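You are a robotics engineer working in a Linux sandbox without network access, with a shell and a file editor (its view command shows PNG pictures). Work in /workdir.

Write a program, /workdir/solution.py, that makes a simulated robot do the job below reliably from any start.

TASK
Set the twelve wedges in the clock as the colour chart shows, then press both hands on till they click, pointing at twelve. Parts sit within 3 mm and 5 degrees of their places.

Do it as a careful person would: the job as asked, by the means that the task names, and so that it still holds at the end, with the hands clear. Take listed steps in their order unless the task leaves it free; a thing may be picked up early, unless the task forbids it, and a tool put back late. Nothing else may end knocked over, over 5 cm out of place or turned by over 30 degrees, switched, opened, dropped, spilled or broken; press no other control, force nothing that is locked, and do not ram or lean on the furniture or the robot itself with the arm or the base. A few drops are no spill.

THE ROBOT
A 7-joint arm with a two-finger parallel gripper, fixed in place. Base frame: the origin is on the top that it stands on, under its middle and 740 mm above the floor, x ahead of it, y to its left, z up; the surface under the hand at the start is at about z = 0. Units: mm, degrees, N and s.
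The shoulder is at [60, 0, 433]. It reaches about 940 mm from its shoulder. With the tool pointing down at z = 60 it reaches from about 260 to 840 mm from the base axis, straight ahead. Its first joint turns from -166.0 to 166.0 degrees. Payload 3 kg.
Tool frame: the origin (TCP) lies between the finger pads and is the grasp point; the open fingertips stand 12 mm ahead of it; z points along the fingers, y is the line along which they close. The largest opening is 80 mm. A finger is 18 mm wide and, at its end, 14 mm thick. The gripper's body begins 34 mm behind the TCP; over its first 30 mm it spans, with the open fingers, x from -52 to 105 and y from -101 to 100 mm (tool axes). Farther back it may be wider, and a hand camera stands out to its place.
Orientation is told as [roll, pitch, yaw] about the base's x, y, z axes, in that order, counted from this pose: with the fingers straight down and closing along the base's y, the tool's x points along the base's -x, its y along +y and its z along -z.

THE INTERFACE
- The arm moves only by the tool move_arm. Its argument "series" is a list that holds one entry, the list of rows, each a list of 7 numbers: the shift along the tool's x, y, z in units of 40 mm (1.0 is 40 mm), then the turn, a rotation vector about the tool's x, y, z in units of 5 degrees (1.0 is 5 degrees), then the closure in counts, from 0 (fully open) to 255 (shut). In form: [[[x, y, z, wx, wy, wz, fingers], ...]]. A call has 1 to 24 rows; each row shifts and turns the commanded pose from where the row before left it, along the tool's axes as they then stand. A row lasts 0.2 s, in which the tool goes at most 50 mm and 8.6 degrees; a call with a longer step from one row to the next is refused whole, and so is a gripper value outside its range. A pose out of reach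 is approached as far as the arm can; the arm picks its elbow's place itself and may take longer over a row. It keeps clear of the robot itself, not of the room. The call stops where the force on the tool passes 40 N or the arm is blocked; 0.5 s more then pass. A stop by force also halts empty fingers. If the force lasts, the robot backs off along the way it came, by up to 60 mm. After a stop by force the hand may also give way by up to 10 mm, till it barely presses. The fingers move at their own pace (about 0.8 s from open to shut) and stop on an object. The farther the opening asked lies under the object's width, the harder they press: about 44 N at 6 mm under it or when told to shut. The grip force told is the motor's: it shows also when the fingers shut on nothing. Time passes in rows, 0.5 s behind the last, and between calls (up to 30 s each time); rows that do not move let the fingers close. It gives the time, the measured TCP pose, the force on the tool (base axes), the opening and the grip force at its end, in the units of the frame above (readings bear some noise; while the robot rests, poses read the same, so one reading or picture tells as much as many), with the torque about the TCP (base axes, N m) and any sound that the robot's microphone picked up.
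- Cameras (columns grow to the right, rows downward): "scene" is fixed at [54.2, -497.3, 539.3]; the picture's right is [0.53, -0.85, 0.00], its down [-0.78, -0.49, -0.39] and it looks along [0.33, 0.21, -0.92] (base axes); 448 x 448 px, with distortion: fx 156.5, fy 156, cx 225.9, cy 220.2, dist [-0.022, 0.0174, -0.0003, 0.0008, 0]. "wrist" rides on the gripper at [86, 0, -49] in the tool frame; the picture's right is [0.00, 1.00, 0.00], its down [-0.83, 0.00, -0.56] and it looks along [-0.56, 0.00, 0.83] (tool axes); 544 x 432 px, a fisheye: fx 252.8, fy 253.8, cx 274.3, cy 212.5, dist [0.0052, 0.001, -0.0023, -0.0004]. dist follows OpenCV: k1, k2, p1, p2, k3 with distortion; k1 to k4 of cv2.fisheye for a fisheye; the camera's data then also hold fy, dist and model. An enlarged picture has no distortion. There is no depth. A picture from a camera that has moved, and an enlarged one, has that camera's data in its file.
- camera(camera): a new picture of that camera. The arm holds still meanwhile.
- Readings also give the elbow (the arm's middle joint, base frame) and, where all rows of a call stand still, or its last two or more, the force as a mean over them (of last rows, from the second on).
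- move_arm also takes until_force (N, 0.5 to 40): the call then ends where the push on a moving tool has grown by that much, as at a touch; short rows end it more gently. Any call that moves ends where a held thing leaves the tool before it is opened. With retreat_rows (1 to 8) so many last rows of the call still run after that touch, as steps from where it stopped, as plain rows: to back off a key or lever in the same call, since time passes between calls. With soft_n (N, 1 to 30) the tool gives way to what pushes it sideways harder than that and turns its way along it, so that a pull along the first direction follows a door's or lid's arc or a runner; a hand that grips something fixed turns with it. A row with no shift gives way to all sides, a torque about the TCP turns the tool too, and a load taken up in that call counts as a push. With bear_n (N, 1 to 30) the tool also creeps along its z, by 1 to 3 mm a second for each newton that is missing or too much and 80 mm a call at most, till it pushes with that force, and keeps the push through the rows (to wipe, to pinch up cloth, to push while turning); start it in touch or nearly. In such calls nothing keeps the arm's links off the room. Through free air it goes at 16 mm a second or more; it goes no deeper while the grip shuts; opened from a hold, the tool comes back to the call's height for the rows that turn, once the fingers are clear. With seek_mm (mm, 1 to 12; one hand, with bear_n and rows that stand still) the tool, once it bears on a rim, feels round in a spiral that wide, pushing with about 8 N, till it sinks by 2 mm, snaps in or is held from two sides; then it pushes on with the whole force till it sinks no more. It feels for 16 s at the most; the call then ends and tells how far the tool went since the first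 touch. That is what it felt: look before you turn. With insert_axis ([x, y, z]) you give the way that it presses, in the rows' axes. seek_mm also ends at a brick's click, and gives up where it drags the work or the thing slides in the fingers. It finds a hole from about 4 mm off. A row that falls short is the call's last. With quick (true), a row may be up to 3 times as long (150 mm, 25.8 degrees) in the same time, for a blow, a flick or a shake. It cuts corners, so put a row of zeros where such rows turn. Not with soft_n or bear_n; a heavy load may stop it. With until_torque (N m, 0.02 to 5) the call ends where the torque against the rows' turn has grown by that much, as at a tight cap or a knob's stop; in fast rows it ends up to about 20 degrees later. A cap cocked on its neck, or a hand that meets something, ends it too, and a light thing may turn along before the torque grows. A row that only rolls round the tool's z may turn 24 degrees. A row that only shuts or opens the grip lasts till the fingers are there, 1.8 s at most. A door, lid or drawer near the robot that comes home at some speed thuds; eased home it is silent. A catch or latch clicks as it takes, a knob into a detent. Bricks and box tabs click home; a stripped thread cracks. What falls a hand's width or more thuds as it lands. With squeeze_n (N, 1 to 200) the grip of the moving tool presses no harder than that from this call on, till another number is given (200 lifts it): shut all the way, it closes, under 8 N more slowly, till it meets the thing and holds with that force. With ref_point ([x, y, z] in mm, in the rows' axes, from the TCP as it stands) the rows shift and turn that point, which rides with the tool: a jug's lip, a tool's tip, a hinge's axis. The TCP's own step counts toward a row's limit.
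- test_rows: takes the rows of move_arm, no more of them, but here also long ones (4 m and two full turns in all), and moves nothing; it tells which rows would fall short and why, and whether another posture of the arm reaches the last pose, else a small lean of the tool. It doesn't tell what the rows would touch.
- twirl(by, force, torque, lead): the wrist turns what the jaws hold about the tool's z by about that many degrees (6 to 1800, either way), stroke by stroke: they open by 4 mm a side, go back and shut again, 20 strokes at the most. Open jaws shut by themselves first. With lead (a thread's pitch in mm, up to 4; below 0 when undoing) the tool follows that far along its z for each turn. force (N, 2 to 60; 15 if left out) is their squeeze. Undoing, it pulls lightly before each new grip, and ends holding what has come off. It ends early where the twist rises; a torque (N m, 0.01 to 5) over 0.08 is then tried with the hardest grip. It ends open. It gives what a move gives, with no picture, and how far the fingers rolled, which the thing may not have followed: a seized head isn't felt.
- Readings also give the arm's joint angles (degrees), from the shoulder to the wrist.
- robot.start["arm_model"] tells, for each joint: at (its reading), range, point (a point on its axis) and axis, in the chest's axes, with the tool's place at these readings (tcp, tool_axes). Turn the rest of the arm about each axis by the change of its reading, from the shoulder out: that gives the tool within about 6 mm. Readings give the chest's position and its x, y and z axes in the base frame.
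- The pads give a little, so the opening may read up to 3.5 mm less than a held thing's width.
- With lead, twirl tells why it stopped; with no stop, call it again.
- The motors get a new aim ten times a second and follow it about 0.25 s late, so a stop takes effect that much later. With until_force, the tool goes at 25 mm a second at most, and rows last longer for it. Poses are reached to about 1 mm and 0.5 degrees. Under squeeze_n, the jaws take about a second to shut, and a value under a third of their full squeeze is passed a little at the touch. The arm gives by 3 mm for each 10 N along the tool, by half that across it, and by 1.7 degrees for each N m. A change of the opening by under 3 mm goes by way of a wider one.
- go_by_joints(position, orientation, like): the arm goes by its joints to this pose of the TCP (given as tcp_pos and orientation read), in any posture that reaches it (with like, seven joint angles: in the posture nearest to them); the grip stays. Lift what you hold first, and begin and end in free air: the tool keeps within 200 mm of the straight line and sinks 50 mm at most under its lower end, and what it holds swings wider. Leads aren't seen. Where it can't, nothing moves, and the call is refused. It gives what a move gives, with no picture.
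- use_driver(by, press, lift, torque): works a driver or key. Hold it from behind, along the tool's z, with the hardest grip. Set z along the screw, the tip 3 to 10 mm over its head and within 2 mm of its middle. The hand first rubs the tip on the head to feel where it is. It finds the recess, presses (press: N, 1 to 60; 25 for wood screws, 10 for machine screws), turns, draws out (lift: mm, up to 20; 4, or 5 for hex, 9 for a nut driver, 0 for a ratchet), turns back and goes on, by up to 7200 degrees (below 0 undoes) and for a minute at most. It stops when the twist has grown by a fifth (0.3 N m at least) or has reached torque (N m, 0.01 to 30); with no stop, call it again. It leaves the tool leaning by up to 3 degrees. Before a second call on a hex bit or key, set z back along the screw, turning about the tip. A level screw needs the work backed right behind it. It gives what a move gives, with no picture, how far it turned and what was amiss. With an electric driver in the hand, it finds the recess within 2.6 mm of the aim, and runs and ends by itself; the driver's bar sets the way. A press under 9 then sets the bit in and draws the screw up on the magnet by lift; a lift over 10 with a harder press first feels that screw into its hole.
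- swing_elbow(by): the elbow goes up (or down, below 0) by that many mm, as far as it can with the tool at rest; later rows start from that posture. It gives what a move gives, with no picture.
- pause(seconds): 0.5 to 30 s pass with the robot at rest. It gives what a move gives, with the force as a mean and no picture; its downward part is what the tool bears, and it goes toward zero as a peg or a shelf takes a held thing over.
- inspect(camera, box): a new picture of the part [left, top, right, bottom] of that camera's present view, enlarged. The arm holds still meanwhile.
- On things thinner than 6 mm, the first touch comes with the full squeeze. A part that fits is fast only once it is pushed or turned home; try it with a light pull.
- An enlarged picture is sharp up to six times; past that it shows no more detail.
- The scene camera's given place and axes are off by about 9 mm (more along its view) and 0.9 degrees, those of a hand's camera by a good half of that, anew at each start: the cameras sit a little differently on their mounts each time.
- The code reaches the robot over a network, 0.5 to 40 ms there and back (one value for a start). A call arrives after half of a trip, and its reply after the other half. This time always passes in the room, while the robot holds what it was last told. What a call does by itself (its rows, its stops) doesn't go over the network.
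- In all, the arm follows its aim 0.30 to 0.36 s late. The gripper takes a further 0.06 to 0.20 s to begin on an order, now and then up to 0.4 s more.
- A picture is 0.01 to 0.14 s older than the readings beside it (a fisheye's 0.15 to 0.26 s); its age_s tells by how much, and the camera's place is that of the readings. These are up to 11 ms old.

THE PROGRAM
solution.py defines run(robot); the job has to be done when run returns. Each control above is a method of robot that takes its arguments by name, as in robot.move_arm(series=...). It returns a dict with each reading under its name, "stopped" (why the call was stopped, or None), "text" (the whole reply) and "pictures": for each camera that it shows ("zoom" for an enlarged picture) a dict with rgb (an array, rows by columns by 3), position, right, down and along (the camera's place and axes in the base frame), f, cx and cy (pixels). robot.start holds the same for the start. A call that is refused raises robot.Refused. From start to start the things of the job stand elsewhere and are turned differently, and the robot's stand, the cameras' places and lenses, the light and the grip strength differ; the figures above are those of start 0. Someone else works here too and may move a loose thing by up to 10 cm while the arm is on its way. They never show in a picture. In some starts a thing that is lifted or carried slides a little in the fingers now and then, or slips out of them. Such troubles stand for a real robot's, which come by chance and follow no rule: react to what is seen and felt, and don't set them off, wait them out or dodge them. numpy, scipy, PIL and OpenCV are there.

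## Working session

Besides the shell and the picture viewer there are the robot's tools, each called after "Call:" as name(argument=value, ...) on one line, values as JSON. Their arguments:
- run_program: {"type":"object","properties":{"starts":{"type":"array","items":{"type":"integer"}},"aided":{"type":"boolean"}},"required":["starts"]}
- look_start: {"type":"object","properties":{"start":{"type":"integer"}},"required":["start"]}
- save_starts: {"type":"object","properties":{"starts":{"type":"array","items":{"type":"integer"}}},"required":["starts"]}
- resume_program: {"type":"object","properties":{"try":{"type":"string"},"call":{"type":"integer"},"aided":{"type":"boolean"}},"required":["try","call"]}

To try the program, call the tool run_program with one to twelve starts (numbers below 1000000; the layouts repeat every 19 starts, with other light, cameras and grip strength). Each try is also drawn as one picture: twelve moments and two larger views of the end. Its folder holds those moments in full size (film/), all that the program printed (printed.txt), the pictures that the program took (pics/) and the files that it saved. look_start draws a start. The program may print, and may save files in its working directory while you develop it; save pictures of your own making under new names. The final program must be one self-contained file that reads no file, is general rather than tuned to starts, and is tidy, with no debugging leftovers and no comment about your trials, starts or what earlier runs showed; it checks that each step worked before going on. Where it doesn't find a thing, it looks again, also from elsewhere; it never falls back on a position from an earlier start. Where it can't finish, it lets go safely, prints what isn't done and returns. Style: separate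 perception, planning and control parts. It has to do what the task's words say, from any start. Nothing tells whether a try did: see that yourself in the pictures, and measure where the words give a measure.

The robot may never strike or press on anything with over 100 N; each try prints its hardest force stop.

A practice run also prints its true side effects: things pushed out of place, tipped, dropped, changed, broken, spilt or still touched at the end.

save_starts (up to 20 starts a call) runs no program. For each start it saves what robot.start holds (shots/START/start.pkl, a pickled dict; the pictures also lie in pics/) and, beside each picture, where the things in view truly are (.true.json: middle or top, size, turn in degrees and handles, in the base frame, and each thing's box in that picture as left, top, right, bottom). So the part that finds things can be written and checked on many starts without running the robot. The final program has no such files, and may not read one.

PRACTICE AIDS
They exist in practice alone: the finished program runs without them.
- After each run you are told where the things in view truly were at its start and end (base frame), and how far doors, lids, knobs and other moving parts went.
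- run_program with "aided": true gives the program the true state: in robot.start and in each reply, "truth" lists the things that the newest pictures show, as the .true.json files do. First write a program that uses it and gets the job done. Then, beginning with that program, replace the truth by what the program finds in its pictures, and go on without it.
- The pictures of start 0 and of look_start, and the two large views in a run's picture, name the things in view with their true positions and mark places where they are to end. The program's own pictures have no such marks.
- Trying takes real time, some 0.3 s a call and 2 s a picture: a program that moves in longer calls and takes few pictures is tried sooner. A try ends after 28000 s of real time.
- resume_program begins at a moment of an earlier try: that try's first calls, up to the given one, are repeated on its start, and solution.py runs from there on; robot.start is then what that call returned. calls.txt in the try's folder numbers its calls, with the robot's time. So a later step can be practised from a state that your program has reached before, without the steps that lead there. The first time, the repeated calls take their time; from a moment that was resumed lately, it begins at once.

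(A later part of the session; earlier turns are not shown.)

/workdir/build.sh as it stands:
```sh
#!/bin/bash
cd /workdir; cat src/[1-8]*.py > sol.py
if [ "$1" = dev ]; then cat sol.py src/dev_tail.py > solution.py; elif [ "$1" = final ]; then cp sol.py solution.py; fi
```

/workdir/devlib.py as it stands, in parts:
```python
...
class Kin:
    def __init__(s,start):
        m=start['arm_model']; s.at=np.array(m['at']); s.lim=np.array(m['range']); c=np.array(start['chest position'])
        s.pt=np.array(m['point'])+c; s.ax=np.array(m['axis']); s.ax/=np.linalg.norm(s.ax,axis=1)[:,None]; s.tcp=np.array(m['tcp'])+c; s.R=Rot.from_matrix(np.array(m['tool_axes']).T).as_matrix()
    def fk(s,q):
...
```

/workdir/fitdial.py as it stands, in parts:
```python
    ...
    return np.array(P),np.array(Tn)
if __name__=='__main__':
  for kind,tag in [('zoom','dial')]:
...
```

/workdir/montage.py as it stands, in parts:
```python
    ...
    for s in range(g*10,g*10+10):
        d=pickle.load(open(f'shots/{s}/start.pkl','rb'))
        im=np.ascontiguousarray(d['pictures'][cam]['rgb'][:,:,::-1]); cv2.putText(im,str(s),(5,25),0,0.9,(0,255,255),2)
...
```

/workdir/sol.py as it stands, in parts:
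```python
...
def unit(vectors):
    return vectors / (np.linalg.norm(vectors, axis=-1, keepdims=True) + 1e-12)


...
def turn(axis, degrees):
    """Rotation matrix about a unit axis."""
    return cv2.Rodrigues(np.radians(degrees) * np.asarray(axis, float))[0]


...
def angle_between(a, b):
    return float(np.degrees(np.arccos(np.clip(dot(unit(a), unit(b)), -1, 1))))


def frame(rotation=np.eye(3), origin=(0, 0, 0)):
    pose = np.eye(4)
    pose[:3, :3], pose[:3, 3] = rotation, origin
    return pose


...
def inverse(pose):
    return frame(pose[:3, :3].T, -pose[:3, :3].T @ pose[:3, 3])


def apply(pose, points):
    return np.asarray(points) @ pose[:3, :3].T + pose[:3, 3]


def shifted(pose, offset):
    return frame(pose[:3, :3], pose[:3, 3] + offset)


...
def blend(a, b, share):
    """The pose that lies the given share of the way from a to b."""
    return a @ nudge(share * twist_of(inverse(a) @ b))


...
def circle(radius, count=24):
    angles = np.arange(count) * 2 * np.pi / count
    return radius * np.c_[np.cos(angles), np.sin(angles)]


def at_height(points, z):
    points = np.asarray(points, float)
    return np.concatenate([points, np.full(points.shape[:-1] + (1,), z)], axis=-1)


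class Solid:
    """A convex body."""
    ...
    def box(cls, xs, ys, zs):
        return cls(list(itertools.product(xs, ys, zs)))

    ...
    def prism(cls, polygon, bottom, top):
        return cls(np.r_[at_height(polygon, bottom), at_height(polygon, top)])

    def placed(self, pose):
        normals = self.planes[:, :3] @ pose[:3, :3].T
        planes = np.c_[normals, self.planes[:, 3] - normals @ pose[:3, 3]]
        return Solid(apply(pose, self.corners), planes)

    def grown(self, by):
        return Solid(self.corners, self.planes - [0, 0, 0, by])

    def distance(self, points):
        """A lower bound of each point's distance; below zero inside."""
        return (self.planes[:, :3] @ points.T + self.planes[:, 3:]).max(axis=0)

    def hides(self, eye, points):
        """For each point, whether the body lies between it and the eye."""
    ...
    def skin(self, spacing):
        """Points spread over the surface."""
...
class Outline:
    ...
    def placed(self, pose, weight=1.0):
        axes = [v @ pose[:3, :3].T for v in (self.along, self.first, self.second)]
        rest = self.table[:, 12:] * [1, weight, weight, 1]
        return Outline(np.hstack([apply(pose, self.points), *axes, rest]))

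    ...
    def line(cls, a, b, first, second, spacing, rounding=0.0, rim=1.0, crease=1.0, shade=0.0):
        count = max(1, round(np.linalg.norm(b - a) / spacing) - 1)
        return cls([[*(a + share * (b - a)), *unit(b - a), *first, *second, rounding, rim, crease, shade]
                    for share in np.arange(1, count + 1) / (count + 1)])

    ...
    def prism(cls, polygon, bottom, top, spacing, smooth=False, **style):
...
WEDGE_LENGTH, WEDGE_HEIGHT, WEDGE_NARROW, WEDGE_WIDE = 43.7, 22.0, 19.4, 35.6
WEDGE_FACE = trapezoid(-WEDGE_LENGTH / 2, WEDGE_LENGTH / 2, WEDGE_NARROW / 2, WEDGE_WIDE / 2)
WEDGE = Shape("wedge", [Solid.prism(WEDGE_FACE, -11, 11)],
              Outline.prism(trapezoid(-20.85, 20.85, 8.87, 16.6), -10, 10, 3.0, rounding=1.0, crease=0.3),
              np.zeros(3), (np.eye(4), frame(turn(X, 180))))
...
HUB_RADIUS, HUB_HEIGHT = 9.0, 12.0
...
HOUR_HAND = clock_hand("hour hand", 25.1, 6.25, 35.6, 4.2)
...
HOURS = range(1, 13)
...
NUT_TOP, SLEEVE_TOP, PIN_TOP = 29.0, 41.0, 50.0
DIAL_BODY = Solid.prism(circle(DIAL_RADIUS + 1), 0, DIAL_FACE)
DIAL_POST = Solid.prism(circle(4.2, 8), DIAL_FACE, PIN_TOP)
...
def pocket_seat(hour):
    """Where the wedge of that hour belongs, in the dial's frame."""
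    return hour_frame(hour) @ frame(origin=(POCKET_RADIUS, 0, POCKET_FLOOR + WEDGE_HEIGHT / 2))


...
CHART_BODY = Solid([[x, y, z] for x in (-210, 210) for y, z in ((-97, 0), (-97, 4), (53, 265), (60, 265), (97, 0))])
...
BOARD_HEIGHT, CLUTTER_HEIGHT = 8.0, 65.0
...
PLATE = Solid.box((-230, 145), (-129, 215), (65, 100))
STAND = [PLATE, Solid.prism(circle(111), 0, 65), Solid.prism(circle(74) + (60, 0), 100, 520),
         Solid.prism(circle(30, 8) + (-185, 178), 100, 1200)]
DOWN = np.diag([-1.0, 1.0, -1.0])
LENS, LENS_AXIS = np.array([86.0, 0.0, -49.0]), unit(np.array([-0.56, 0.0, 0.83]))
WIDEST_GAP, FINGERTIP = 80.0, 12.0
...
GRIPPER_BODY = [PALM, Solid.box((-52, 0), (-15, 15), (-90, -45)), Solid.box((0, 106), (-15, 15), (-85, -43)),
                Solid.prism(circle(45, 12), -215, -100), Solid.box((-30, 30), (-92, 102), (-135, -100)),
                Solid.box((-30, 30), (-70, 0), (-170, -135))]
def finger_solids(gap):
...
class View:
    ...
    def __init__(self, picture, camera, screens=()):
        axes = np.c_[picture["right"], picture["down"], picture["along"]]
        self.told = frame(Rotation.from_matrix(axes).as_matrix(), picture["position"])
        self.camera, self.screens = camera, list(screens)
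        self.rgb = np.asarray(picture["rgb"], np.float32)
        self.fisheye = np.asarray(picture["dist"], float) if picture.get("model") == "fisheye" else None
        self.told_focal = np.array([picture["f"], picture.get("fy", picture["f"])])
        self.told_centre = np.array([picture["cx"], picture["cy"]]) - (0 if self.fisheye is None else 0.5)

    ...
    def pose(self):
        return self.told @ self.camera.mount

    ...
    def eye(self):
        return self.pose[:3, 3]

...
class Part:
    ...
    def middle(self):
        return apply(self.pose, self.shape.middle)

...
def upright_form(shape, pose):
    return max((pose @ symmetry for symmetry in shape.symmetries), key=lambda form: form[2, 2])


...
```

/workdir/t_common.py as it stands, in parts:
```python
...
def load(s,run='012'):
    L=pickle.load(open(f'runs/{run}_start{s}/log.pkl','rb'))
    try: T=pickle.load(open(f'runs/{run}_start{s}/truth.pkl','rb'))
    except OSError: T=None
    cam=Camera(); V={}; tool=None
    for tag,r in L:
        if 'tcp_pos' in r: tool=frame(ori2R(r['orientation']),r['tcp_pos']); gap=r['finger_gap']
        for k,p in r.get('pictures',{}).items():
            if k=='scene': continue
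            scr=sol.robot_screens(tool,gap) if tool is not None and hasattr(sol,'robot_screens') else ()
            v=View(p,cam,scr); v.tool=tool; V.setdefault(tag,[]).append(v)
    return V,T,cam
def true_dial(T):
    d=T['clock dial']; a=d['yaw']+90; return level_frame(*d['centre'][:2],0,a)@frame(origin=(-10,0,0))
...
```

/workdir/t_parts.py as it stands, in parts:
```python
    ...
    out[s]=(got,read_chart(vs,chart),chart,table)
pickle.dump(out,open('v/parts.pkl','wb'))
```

View /workdir/v/b.png

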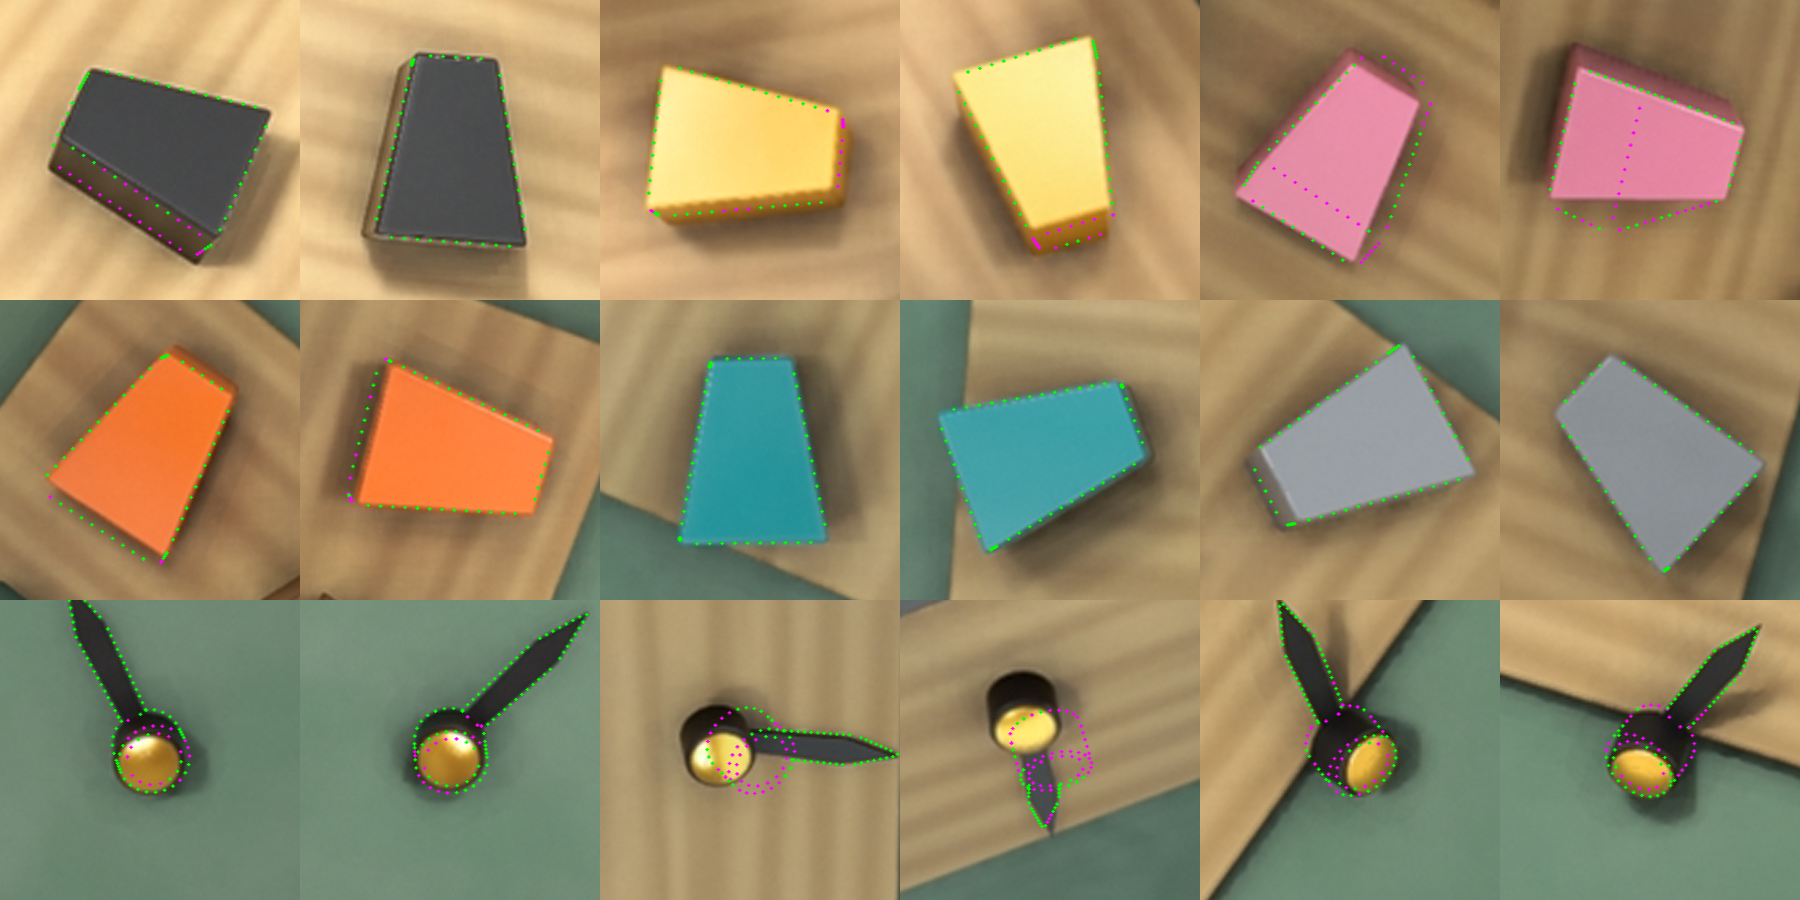

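```bash
cd /workdir
cat > src/30_planning.py <<'E'

# ======================================================================================
# Planning
# ======================================================================================

class Kinematics:
    """The arm's joints, from the model that the robot gives. Works on many postures at once."""

    def __init__(self, start):
        model, chest = start["arm_model"], np.array(start["chest position"])
        self.rest, self.limits = np.array(model["at"]), np.array(model["range"])
        self.points, self.axes = np.array(model["point"]) + chest, unit(np.array(model["axis"]))
        self.tool = frame(Rotation.from_matrix(np.transpose(model["tool_axes"])).as_matrix(), model["tcp"] + chest)
        self.shoulder = self.points[0]

    def forward(self, postures):
        """The tool's poses, and each joint's point and axis."""
        chain, points, axes = np.tile(np.eye(4), (len(postures), 1, 1)), [], []
        for point, axis, angles in zip(self.points, self.axes, (postures - self.rest).T):
            points.append(chain[:, :3, :3] @ point + chain[:, :3, 3])
            axes.append(chain[:, :3, :3] @ axis)
            joint = np.tile(np.eye(4), (len(postures), 1, 1))
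            joint[:, :3, :3] = Rotation.from_rotvec(angles[:, None] * axis, degrees=True).as_matrix()
            joint[:, :3, 3] = point - joint[:, :3, :3] @ point
            chain = chain @ joint
        return chain @ self.tool, np.stack(points, axis=1), np.stack(axes, axis=1)

    def plain_postures(self, tools):
        wrist = tools[:, :3, 3] - 200 * tools[:, :3, 2] - self.shoulder
        bearing = np.degrees(np.arctan2(wrist[:, 1], wrist[:, 0]))
        heading = np.degrees(np.arctan2(-tools[:, 1, 0] - tools[:, 0, 1], tools[:, 1, 1] - tools[:, 0, 0]))
        postures = np.tile([0.0, 10, 0, 125, 0, 45, 0], (len(tools), 1))
        postures[:, 0], postures[:, 6] = bearing, (bearing - heading + 225) % 360 - 225
        return postures

    def solve(self, tools, seeds=None):
        """Postures with the elbow up that reach the poses; rows of NaN where none does."""
        tools = np.asarray(tools)
        postures = self.plain_postures(tools) if seeds is None else np.array(seeds, float)
        freedom, busy = np.array([1, 1, 0.15, 1, 0.6, 1, 1]), np.arange(len(tools))
        for _ in range(60):
            reached, points, axes = self.forward(postures[busy])
            turns = Rotation.from_matrix(tools[busy, :3, :3] @ reached[:, :3, :3].transpose(0, 2, 1)).as_rotvec()
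            errors = np.c_[tools[busy, :3, 3] - reached[:, :3, 3], 300 * turns]
            slopes = np.concatenate([np.cross(axes, reached[:, None, :3, 3] - points), 300 * axes], axis=2)
            slopes *= freedom[:, None]
            pulls = np.linalg.solve(slopes.transpose(0, 2, 1) @ slopes + 100 * np.eye(6), errors[..., None])
            steps = np.degrees(freedom * (slopes @ pulls)[..., 0])
            steps *= np.minimum(1, 15 / (np.abs(steps).max(axis=1, keepdims=True) + 1e-9))
            postures[busy] = np.clip(postures[busy] + steps, self.limits[:, 0] + 4, self.limits[:, 1] - 4)
            busy = busy[np.linalg.norm(errors, axis=1) > 0.5]
            if not len(busy):
                break
        postures[busy] = np.nan
        return postures

    def strain(self, postures):
        """A cost for postures near a joint's end, with a straight wrist or elbow, or with a twisted arm."""
        room = np.minimum(postures - self.limits[:, 0], self.limits[:, 1] - postures)
        return (np.maximum(12 - room, 0).sum(axis=1) + 0.8 * np.maximum(15 - np.abs(postures[:, 5]), 0)
                + 0.6 * np.maximum(50 - postures[:, 3], 0) + 0.05 * np.abs(postures[:, [2, 4]]).sum(axis=1))


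@lru_cache(maxsize=None)
def body_skin():
    return np.concatenate([solid.skin(5.0) for solid in GRIPPER_BODY])


@lru_cache(maxsize=None)
def finger_skin():
    return np.concatenate([solid.skin(2.5) for solid in finger_solids(1.0)])


@lru_cache(maxsize=None)
def part_skin(shape):
    return np.concatenate([solid.skin(4.0) for solid in shape.solids])


class Cloud:
    """Points on something that rides with the tool, gathered in small balls for quick tests."""
    BALL = 26.0

    def __init__(self, points, caution=0.0):
        self.points, self.caution = points, caution
        cells, owner = np.unique(np.floor(points / 30), axis=0, return_inverse=True)
        self.middles, self.owner = (cells + 0.5) * 30, owner.ravel()


@lru_cache(maxsize=None)
def gripper_clouds(gap):
    fingers = finger_skin().copy()
    fingers[:, 1] += np.sign(fingers[:, 1]) * (gap - 1) / 2
    return body_cloud(), Cloud(fingers)


@lru_cache(maxsize=None)
def body_cloud():
    return Cloud(body_skin(), caution=2.0)


def hand_clouds(gap, shape=None, in_hand=None):
    """The gripper at that opening, with the part that it holds."""
    held = () if shape is None else (Cloud(apply(in_hand, part_skin(shape))),)
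    return gripper_clouds(round(gap)) + held


class Obstacles:
    """Solids, each already grown by the margin to be kept from it."""

    def __init__(self, solids):
        self.solids = solids
        self.planes = np.concatenate([solid.planes for solid in solids])
        self.firsts = np.cumsum([0] + [len(solid.planes) for solid in solids[:-1]])

    def distances(self, points):
        return np.maximum.reduceat(self.planes[:, :3] @ points.T + self.planes[:, 3:], self.firsts, axis=0)

    def clearance(self, clouds, tools, enough=10.0):
        """The least room left round the clouds at any of the tool's poses, up to `enough`."""
        for tool, cloud in itertools.product(tools, clouds):
            near = self.distances(apply(tool, cloud.middles)) < enough + cloud.caution + cloud.BALL
            for index in np.flatnonzero(near.any(axis=1)):
                points = apply(tool, cloud.points[near[index][cloud.owner]])
                enough = min(enough, self.solids[index].distance(points).min() - cloud.caution)
            if enough < 0:
                break
        return enough


@dataclass
class Scene:
    """All that is known of the room."""
    lookout: np.ndarray
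    table: np.ndarray = None
    chart: np.ndarray = None
    dial: np.ndarray = None
    boards: list = field(default_factory=list)
    clutter: list = field(default_factory=list)
    loose: list = field(default_factory=list)
    fitted: list = field(default_factory=list)

    def seat(self, part):
        if part.shape is WEDGE:
            return self.dial @ pocket_seat(part.hour)
        return self.dial @ frame(origin=(NUT_TOP if part.shape is HOUR_HAND else SLEEVE_TOP) * Z)

    def chart_solids(self):
        return [] if self.chart is None else [CHART_BODY.placed(self.chart)]

    def dial_solids(self):
        return [] if self.dial is None else [DIAL_BODY.placed(self.dial), DIAL_POST.placed(self.dial)]

    def part_solids(self, without=None):
        return [solid for part in self.loose + self.fitted if part is not without for solid in part.solids]

    def tall_solids(self):
        """What the arm's links could meet. Any far edge of the table may be a wall."""
        solids = [solid.grown(12) for solid in self.chart_solids()]
        solids += [Solid.box(*(self.lookout[:, None] + [-60, 60])), Solid([], np.array([[0, 0, 1, -1.5]]))]
        if self.table is not None:
            edges = Solid.prism(self.table, -1, 1).planes
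            solids += [Solid([], -edge[None]).grown(35) for edge in edges if edge[3] < -480]
        return solids

    def obstacles(self, without=None):
        solids = self.tall_solids() + self.clutter + [solid.grown(3) for solid in STAND]
        solids += [solid.grown(1) for solid in self.boards + self.dial_solids() + self.part_solids(without)]
        return Obstacles(solids)

    def floor_at(self, point):
        on_board = any(board.distance(np.array([[*point[:2], 0]]))[0] < 0 for board in self.boards)
        return BOARD_HEIGHT if on_board else 0.0


@dataclass
class Grip:
    """Where the tool is in a part's frame, how wide the part is there, and how poor a hold it is."""
    tool: np.ndarray
    width: float
    cost: float


def grips_about(middle, closing, width, cost, setbacks):
    """Grips that close along one axis, come from every side of it, and stop their tips short of the middle."""
    start = Z if abs(closing[2]) < 0.5 else Y
    for side, angle, setback in itertools.product((1, -1), np.arange(0, 360, 7.5), setbacks):
        ahead = turn(closing, angle) @ start
        axes = np.c_[np.cross(side * closing, ahead), side * closing, ahead]
        yield Grip(frame(axes, middle - (FINGERTIP + setback) * ahead), width, cost + 1.5 * (setback - setbacks[0]))


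@lru_cache(maxsize=None)
def grips_for(shape):
    if shape is not WEDGE:
        return [grip for angle in range(-75, 91, 15)
                for grip in grips_about(shape.middle, turn(Z, angle) @ Y, 2 * HUB_RADIUS, 0.1 * abs(angle), (-3.3, -2, -0.5))]
    grips = list(grips_about(shape.middle, X, WEDGE_LENGTH, 0, (-1, 1, 3, 5)))
    for along in (0, -7, 7):
        for grip in grips_about(along * X, Y, 0, 30 + 0.5 * abs(along), (-1, 1, 3, 5)):
            pad = apply(grip.tool, [(x, 0, z) for x in (-9, 9) for z in np.linspace(-12, 12, 25)])
            farthest = pad[np.abs(pad[:, 2]) < WEDGE_HEIGHT / 2, 0].max(initial=along)
            grip.width = np.interp(farthest, WEDGE_FACE[:2, 0], (WEDGE_NARROW, WEDGE_WIDE))
            grips.append(grip)
    return grips + list(grips_about(shape.middle, Z, WEDGE_HEIGHT, 20, (-3, 0, 4, 8)))


def lean_of(tool):
    """How far the tool leans from pointing straight down."""
    return angle_between(tool[:3, 2], -Z)


def line_of(tool, offset, spacing=10.0):
    count = int(np.linalg.norm(offset) / spacing) + 2
    return [shifted(tool, share * offset) for share in np.linspace(0, 1, count)]


@dataclass
class Pick:
    """The hand comes from `before` to `tool` with that opening, shuts, and takes the part away by `lift`."""
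    grip: Grip
    tool: np.ndarray
    before: np.ndarray
    opening: float
    lift: np.ndarray
    cost: float


@dataclass
class Put:
    """The hand comes down from `above` to `tool`, lets go with that opening and goes back up."""
    tool: np.ndarray
    above: np.ndarray
    opening: float
    cost: float


class Planner:
    """Finds views, grips and paths that the arm can reach without touching anything."""
    APPROACH, LIFT, HOVER = 55.0, 65.0, 40.0

    def __init__(self, kinematics, scene):
        self.kinematics, self.scene = kinematics, scene

    def postures(self, tools):
        """For each pose a posture whose links keep clear of the room (else NaN), and its cost."""
        postures = self.kinematics.solve(tools)
        postures[self.link_clearance(np.nan_to_num(postures)) < 0] = np.nan
        return postures, np.nan_to_num(self.kinematics.strain(postures), nan=np.inf)

    def link_clearance(self, postures):
        joints = self.kinematics.forward(postures)[1]
        links = np.stack([joints[:, a] + share * (joints[:, b] - joints[:, a])
                          for a, b in ((3, 4), (5, 6)) for share in np.linspace(0, 1, 5)], axis=1)
        distances = Obstacles(self.scene.tall_solids()).distances(links.reshape(-1, 3))
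        return distances.min(axis=0).reshape(len(postures), -1).min(axis=1) - 62

    def follows(self, first, *later):
        """Whether the arm gets from its posture at the first pose to the later ones without a jump."""
        start = self.postures([first])[0]
        if np.isnan(start).any():
            return False
        ends = self.kinematics.solve(later, np.repeat(start, len(later), axis=0))
        return bool(np.abs(ends - start).max() < 50 and self.link_clearance(ends).min() > 0)

    # ---- Views

    def views_of(self, target, distance, wishes, clouds, earlier=()):
        """For each wish (bearing from the robot's side, slant), a pose that shows the target from a new side."""
        bearing = np.degrees(np.arctan2(target[1], target[0] - self.kinematics.shoulder[0]))
        options = np.array(list(itertools.product(range(-165, 181, 15), (0, 12, 24, 34, 46), (1, 1.25, 1.6))))
        tools = []
        for heading, slant, farther in options:
            axes = turn(Z, bearing + heading) @ turn(Y, 34 - slant) @ DOWN
            tools.append(frame(axes, target - axes @ (LENS + LENS_AXIS * distance * farther)))
        strain = self.postures(tools)[1]
        rays = np.array([tool[:3, :3] @ LENS_AXIS for tool in tools])
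        obstacles, chosen, used = self.scene.obstacles(), [], list(earlier)
        for heading, slant in wishes:
            wanted = turn(Z, bearing + heading) @ turn(Y, -slant) @ -Z
            costs = (strain + np.degrees(np.arccos(np.clip(rays @ wanted, -1, 1))) + 35 * (options[:, 2] - 1)
                     + 0.05 * np.abs(options[:, 0] - heading))
            for ray in used:
                costs = costs + 2 * np.maximum(32 - np.degrees(np.arccos(np.clip(rays @ ray, -1, 1))), 0)
            for index in np.argsort(costs)[:np.isfinite(costs).sum()]:
                if self.sees(tools[index], target) and obstacles.clearance(clouds, [tools[index]], 30) > 25:
                    chosen.append(tools[index])
                    used.append(rays[index])
                    break
        return chosen

    def sees(self, tool, target):
        near = target + at_height(circle(22, 6), 8)
        return not any(solid.hides(apply(tool, LENS), near).any() for solid in STAND + self.scene.chart_solids())

    # ---- Grips

    def pick_with(self, part, grip):
        """The way to take the part with that grip, or None."""
        tool = part.pose @ grip.tool
        back, others = -self.APPROACH * tool[:3, 2], self.scene.obstacles(without=part)
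        if others.clearance(hand_clouds(grip.width), [tool], 1) < 0:
            return None
        itself = Obstacles(part.solids)
        for slack in (10, 7, 4.5, 3):
            clouds = hand_clouds(grip.width + 2 * slack)
            room = min(others.clearance(clouds, line_of(tool, back), 4), itself.clearance(clouds, line_of(tool, back), 4))
            if room >= 0:
                break
        else:
            return None
        clouds = hand_clouds(grip.width, part.shape, inverse(grip.tool))
        for lift in (self.LIFT * Z, self.LIFT * unit(unit(back) + Z), self.LIFT * unit(back + 10 * Z)):
            if (others.clearance(clouds, line_of(shifted(tool, 0.15 * lift), 0.85 * lift), 1) >= 0
                    and self.follows(shifted(tool, back), tool, shifted(tool, lift))):
                return Pick(grip, tool, shifted(tool, back), grip.width + 2 * slack, lift, 10 - slack + 4 - room)
        return None

    def put_at(self, part, goal, in_hand, width):
        """The way to set the held part down at the goal and let go, or None."""
        tool, others = goal @ inverse(in_hand), self.scene.obstacles(without=part)
        way = line_of(tool, self.HOVER * Z)
        if others.clearance(hand_clouds(width), way, 1) < 0:
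            return None
        for slack in (4.5, 3, 2):
            room = others.clearance(hand_clouds(width + 2 * slack), way, 3)
            if room >= -0.5:
                return Put(tool, way[-1], width + 2 * slack, 2 * (7.5 - slack - room)) if self.follows(way[-1], tool) else None
        return None

    def cheapest(self, part, options, tries=250):
        """The best of the (cost, grip, goal) options that can be carried out, as (pick, goal, cost), or None."""
        if not options:
            return None
        picks = self.postures([part.pose @ grip.tool for _, grip, _ in options])
        puts = self.postures([goal @ grip.tool for _, grip, goal in options])
        costs = np.array([cost for cost, _, _ in options]) + picks[1] + puts[1]
        costs += np.nan_to_num(0.02 * np.abs(picks[0] - puts[0]).max(axis=1))
        best, known = None, {}
        for index in np.argsort(costs)[:np.isfinite(costs).sum()]:
            _, grip, goal = options[index]
            if best and (costs[index] >= best[2] or tries < 0):
                break
            if id(grip) not in known:
                known[id(grip)] = self.pick_with(part, grip)
            pick = known[id(grip)]
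            put = pick and self.put_at(part, goal, inverse(grip.tool), grip.width)
            tries -= 1 if best else 0
            if put and (best is None or costs[index] + pick.cost + put.cost < best[2]):
                best = pick, goal, costs[index] + pick.cost + put.cost
        return best

    def usable_grips(self, part):
        return [grip for grip in grips_for(part.shape)
                if lean_of(part.pose @ grip.tool) < 68 and abs((part.pose @ grip.tool)[2, 1]) < 0.7]

    def plan_fitting(self, part):
        """A grip that takes the part straight from where it lies to its seat."""
        options = []
        for grip, symmetry in itertools.product(self.usable_grips(part), part.shape.symmetries):
            goal = self.scene.seat(part) @ symmetry
            lean = lean_of(goal @ grip.tool)
            if lean < 55 and abs((goal @ grip.tool)[2, 1]) < 0.1:
                options.append((grip.cost + 0.4 * lean + 0.1 * lean_of(part.pose @ grip.tool), grip, goal))
        return self.cheapest(part, options)

    def free_spots(self, part, near, count):
        """Level places, well clear of everything and within easy reach."""
        scene = self.scene
        grid = at_height(np.stack(np.meshgrid(np.arange(-100, 700, 20), np.arange(-700, 700, 20)), axis=-1), 10).reshape(-1, 3)
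        things = scene.dial_solids() + scene.part_solids(without=part) + scene.clutter
        things += [solid.grown(70) for solid in scene.chart_solids() + [PLATE.placed(frame(origin=-70 * Z))]]
        room = np.minimum(Obstacles(things).distances(grid).min(axis=0), -Solid.prism(scene.table, -999, 999).distance(grid) - 80)
        for board in scene.boards:
            room[np.abs(Solid.prism(board.corners[:, :2], -999, 999).distance(grid)) < 38] = 0
        reach = np.linalg.norm(grid - self.kinematics.shoulder * [1, 1, 0], axis=1)
        costs = (3 * np.maximum(85 - room, 0) + 0.1 * np.linalg.norm(grid - near, axis=1)
                 + 0.5 * np.maximum(np.abs(reach - 440) - 100, 0) + np.where(room < 45, np.inf, 0))
        spots = []
        while len(spots) < count and np.isfinite(costs.min()):
            spot = grid[costs.argmin()]
            spots.append(np.r_[spot[:2], scene.floor_at(spot)])
            costs[np.linalg.norm(grid - spot, axis=1) < 150] = np.inf
        return spots

    def restings(self, part, in_hand, spots):
        """(cost, pose) for ways to lay the held part on the spots, the nearer to flat the better."""
        ways = []
        for lean in np.arange(-60, 61, 7.5):
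            axes = turn(Y, lean) @ DOWN @ in_hand[:3, :3]
            tilt = angle_between(upright_form(part.shape, frame(axes))[:3, 2], Z)
            ways.append((0.2 * abs(lean) + (tilt if tilt < 35 else 50 + 0.5 * abs(tilt - 90)), axes))
        found = []
        for (cost, axes), (rank, spot) in itertools.product(sorted(ways, key=lambda way: way[0])[:7], enumerate(spots)):
            bearing = np.degrees(np.arctan2(spot[1], spot[0]))
            height = -(part.shape.corners @ axes[2]).min()
            found += [(cost + 5 * rank, frame(turn(Z, bearing + heading) @ axes, spot + height * Z)) for heading in (0, 90, -90, 150)]
        return found

    def plan_shifting(self, part):
        """A grip that takes the part to a free spot and lays it as flat as can be."""
        spots, picks = self.free_spots(part, part.middle, 2), []
        grips = self.usable_grips(part)
        strain = self.postures([part.pose @ grip.tool for grip in grips])[1] if grips else []
        covered = set()
        for grip in sorted((g for g, s in zip(grips, strain) if s < np.inf), key=lambda g: g.cost):
            if grip.tool[:3, :3].tobytes() not in covered and self.pick_with(part, grip):
                covered.add(grip.tool[:3, :3].tobytes())
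                picks.append(grip)
        options = [(grip.cost + 0.2 * lean_of(part.pose @ grip.tool) + cost, grip, goal)
                   for grip in picks for cost, goal in self.restings(part, inverse(grip.tool), spots)]
        return self.cheapest(part, sorted(options, key=lambda option: option[0])[:1500], tries=20)

    def plan_laying(self, part, in_hand, width, near):
        """The way to lay the held part down on a free spot, or None."""
        options = self.restings(part, in_hand, self.free_spots(part, near, 3))
        strain = self.postures([goal @ inverse(in_hand) for _, goal in options])[1] if options else []
        for cost, index in sorted((cost + s, index) for index, ((cost, _), s) in enumerate(zip(options, strain))):
            put = self.put_at(part, options[index][1], in_hand, width) if cost < np.inf else None
            if put:
                return put
        return None

    def is_cramped(self, part):
        """Whether the part's seat leaves no room for the usual grip from above."""
        seat = self.scene.seat(part)
        return not any(self.put_at(part, seat, inverse(grip.tool), grip.width) for grip in grips_for(part.shape)
                       if grip.cost < 4 and lean_of(seat @ grip.tool) < 16)

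    # ---- Paths

    def swing_is_clear(self, a, b, clouds, obstacles, room):
        """Whether the joints can turn evenly from a to b. Close to the ends, their own room will do."""
        ends = self.kinematics.forward(np.array([a, b]))[0]
        count = int(max(np.abs(b - a).max() / 4, np.linalg.norm(ends[1, :3, 3] - ends[0, :3, 3]) / 15)) + 3
        postures = a + np.linspace(0, 1, count)[:, None] * (b - a)
        tools = self.kinematics.forward(postures)[0]
        places = tools[:, :3, 3]
        chord = unit(places[-1] - places[0])
        if (np.linalg.norm(np.cross(places - places[0], chord), axis=1).max() > 150
                or places[:, 2].min() < min(places[0, 2], places[-1, 2]) - 30):
            return False
        links = self.link_clearance(postures)
        if links.min() < min(0, links[0], links[-1]):
            return False
        travelled = np.r_[0, np.cumsum(np.linalg.norm(np.diff(places, axis=0), axis=1) + np.abs(b - a).max() / count)]
        first, last = (obstacles.clearance(clouds, [tool], room) - 1 for tool in ends)
        needed = np.minimum(room, np.minimum(first + 0.15 * travelled, last + 0.15 * (travelled[-1] - travelled)))
        return all(obstacles.clearance(clouds, [tool], room) >= need for tool, need in zip(tools[1:-1], needed[1:-1]))

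    def path(self, start, tool, clouds, without=None):
        """(pose, posture) stations that lead from the start posture to the pose, or None."""
        goal = self.postures([tool])[0][0]
        if np.isnan(goal).any():
            return None
        obstacles, here = self.scene.obstacles(without), self.kinematics.forward(start[None])[0][0]

        def raised(pose, posture, rise, inward):
            toward = unit((self.kinematics.shoulder - pose[:3, 3]) * [1, 1, 0])
            return self.kinematics.solve([shifted(pose, rise * Z + inward * toward)], [posture])[0]

        def tucked(posture):
            return np.array([posture[0] + posture[2] * np.cos(np.radians(posture[1])), -15, 0, 150, 0, 45, posture[6]])

        steps = ((40, 0), (90, 0), (60, 60), (60, -60), (150, 0), (130, 120))
        routes = [[]] + [[raised(blend(here, tool, 0.5), (start + goal) / 2, *step)] for step in steps]
        for step in steps:
            leave, arrive = raised(here, start, *step), raised(tool, goal, *step)
            routes += [[leave], [arrive], [leave, arrive]]
        for step in steps:
            leave, arrive = raised(here, start, *step), raised(tool, goal, *step)
            across = [tucked(start) + share * (tucked(goal) - tucked(start)) for share in (0, 0.33, 0.67, 1)]
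            routes += [[leave, (across[0] + across[3]) / 2, arrive], [leave, *across, arrive], across]
        for route in routes:
            stations = np.array([start, *route, goal])
            if np.isnan(stations).any():
                continue
            poses = self.kinematics.forward(stations)[0]
            if (obstacles.clearance(clouds, poses[1:-1], 12) >= 10
                    and all(self.swing_is_clear(a, b, clouds, obstacles, 15) for a, b in zip(stations, stations[1:]))):
                return list(zip([*poses[1:-1], tool], stations[1:]))
        return None

E
./build.sh; cat > t_pockets.py <<'E'
from t_common import *
import json,glob
def layout(s):
    T={}
    for f in glob.glob(f'shots/{s}/pics/*.true.json'):
        for t in json.load(open(f))['things']: T[t['name']]=t
    return T,pickle.load(open(f'shots/{s}/start.pkl','rb'))
if __name__=='__main__':
  for s in range(19):
    T,st=layout(s); sc=Scene(np.array(st['pictures']['scene']['position'])); sc.dial=true_dial(T); pl=Planner(Kinematics(st),sc); line=[]; t0=time.time()
    parts={h:Part(WEDGE,sc.dial@pocket_seat(h),hour=h) for h in HOURS}
    for h in HOURS:
        p=parts[h]; sc.fitted=[]
        if not pl.is_cramped(p): continue
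        res=[]
        for nb in ([],[parts[k] for k in HOURS if k!=h]):
            sc.fitted=nb; seat=sc.seat(p); best=None
            for g in sorted(grips_for(WEDGE),key=lambda g:g.cost+.4*lean_of(seat@g.tool)):
                if lean_of(seat@g.tool)<55 and abs(g.tool[2,1])<.1 and pl.put_at(p,seat,inverse(g.tool),g.width): best=g; break
            res.append('--' if best is None else ('L' if best.width>43 else 'W')+'%.0f/%.0f'%(lean_of(seat@best.tool),best.cost))
        line.append(f'{h}:'+'|'.join(res))
    print(s,sc.dial[:2,3].round(),' '.join(line),'t%.0f'%(time.time()-t0))
E
python3 t_pockets.py
```

```text
0 [ 300. -213.] 7:L30/3|L30/3 t1
1 [246. 289.] 7:L23/0|L23/0 8:W30/33|W23/36 t1
2 [315. -15.] 5:L23/3|L23/3 6:W30/36|-- 7:L23/3|L23/3 8:L23/0|L23/0 t8
3 [347. 201.]  t1
4 [282. 274.] 5:L45/9|W8/30 t1
5 [315. 185.] 5:L23/3|L23/3 6:W8/30|W8/30 t2
6 [228. 299.] 4:L45/9|W23/36 5:L38/6|L38/6 t2
7 [376.  42.]  t1
8 [315. 185.] 5:L23/3|L23/3 6:W8/30|W8/30 t2
9 [348. -78.]  t1
10 [ 257. -200.] 1:W15/34|W23/36 t2
11 [492. -89.]  t0
12 [280. 181.] 11:W23/30|W23/34 12:W23/30|W23/36 t3
13 [ 275. -210.] 1:W15/30|W15/30 t2
14 [296. 180.] 5:W23/30|W23/34 6:W23/30|W15/36 t4
15 [310. 190.] 5:W15/30|W15/30 6:L45/6|W8/30 t2
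16 [314. 192.] 5:L30/3|L30/3 6:W8/30|W8/30 t2
17 [ 287. -420.]  t0
18 [303. 174.] 5:W23/30|W23/34 6:W8/34|W15/33 t3
```

```bash
cd /workdir; grep -a -A14 -i "hpre\|snap" runs/008_start0/printed.txt | tail -32 | cut -c1-200
cat >> src/20_perception.py <<'E'

def colour_gap(colours, wanted):
    """How unlike a wedge looks to a wanted colour, allowing for glare, which pales it, and for shade."""
    if not len(colours):
        return 1.0
    seen, wanted = np.log(np.array(colours) + 0.2), np.log(wanted + 0.2)
    tints, tint = seen - seen.mean(axis=1, keepdims=True), wanted - wanted.mean()
    depth = np.clip(tints @ tint / (tint @ tint + 1e-9), 0.45, 1.25)
    hue_gaps = np.linalg.norm(tints - depth[:, None] * tint, axis=1) + 0.3 * np.abs(1 - depth) * np.linalg.norm(tint)
    gaps = hue_gaps ** 2 + 0.4 * (seen.max(axis=1) - wanted.max()) ** 2
    return float(gaps.min() + gaps.mean()) / 2


def match_colours(wedges, wanted):
    """Pairs wedges with wanted colours, each used once, as (wedge index, colour index, gap)."""
    gaps = np.array([[colour_gap(wedge.colours, colour) for colour in wanted] for wedge in wedges])
    return [(i, j, gaps[i, j]) for i, j in zip(*linear_sum_assignment(gaps))] if gaps.size else []

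E
./build.sh; cat > t_x.py <<'E'
from t_common import *
out=pickle.load(open('v/parts.pkl','rb'))
names='orange red pink purple blue teal green brown black grey white yellow'.split()
for s,(got,sw,_,_) in out.items():
    ns=[n for n in names if n+' wedge' in got]; W=[Part(WEDGE,None,colours=max(got[n+' wedge'],key=lambda g:g[0])[1]) for n in ns]
    k=np.median([np.max(w.colours,axis=1).min()/sw[names.index(n)].max() for w,n in zip(W,ns)])
    G=np.array([[colour_gap(w.colours,c*1.45) for c in sw] for w in W]); m=match_colours(W,sw*1.45)
    own=np.array([G[i,names.index(n)] for i,n in enumerate(ns)]); 
    for i,n in enumerate(ns): G[i,names.index(n)]=9
    i=(G.min(1)-own).argmin()
    print(s,'k %.2f'%k,all(names[j]==ns[i] for i,j,_ in m),'max own %.3f'%own.max(),ns[own.argmax()],'tightest',ns[i],names[G[i].argmin()],'%.3f vs %.3f'%(own[i],G[i].min()))
E
python3 t_x.py
```

```text
  mv [299.3, -212.2, 42.6] [-0.1, -0.1, 173.5] F [-0.3, 0.3, 0.6] T [-0.11, -0.07, 0.01] gap 17.0 44.4 stopped in row 2: the force on the tool changed by as much as was asked; the commanded pose now l
to [ 299.73 -212.57   39.5 ]
  mv [299.3, -212.2, 42.6] [-0.1, -0.2, 173.5] F [-0.6, 1.1, 0.7] T [-0.14, -0.02, -0.01] gap 17.0 44.1 stopped in row 2: the force on the tool changed by as much as was asked; the commanded pose now 
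to [ 299.73 -212.57   39.5 ]
  mv [299.3, -212.2, 42.6] [0.0, 0.0, 173.7] F [-0.4, 1.3, 0.1] T [-0.12, 0.05, -0.03] gap 17.0 44.3 stopped in row 2: the force on the tool changed by as much as was asked; the commanded pose now lie
to [ 299.73 -212.57   39.5 ]
  mv [299.3, -212.2, 42.6] [0.0, 0.0, 173.8] F [-0.4, 0.6, 1.3] T [-0.14, 0.03, -0.02] gap 16.8 44.1 stopped in row 2: the force on the tool changed by as much as was asked; the commanded pose now lie
  mv [300.0, -212.1, 42.7] [-0.3, 0.4, 173.7] F [-0.4, -0.7, -0.9] T [0.0, -0.02, 0.0] gap 39.0 0.2 None 70.1 ['mean force: [-0.76, -0.16, -0.15]']
to [ 300.  -212.1   82.7]
  mv [299.7, -211.5, 83.3] [0.0, 0.0, 173.8] F [0.6, -0.5, 0.4] T [-0.01, 0.03, 0.04] gap 39.0 0.0 None 71.1 []
1 k 1.46 False max own 0.232 yellow tightest yellow white 0.232 vs 0.022
3 k 1.41 True max own 0.071 yellow tightest yellow orange 0.071 vs 0.100
4 k 1.51 True max own 0.267 yellow tightest yellow white 0.267 vs 0.020Traceback (most recent call last):
  File "/workdir/t_x.py", line 6, in <module>
    k=np.median([np.max(w.colours,axis=1).min()/sw[names.index(n)].max() for w,n in zip(W,ns)])
                 ~~~~~~^^^^^^^^^^^^^^^^^^
    return _wrapreduction(a, np.maximum, 'max', axis, None, out,
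                          keepdims=keepdims, initial=initial, where=where)
    return ufunc.reduce(obj, axis, dtype, out, **passkwargs)
           ~~~~~~~~~~~~^^^^^^^^^^^^^^^^^^^^^^^^^^^^^^^^^^^^^
numpy.exceptions.AxisError: axis 1 is out of bounds for array of dimension 1
```

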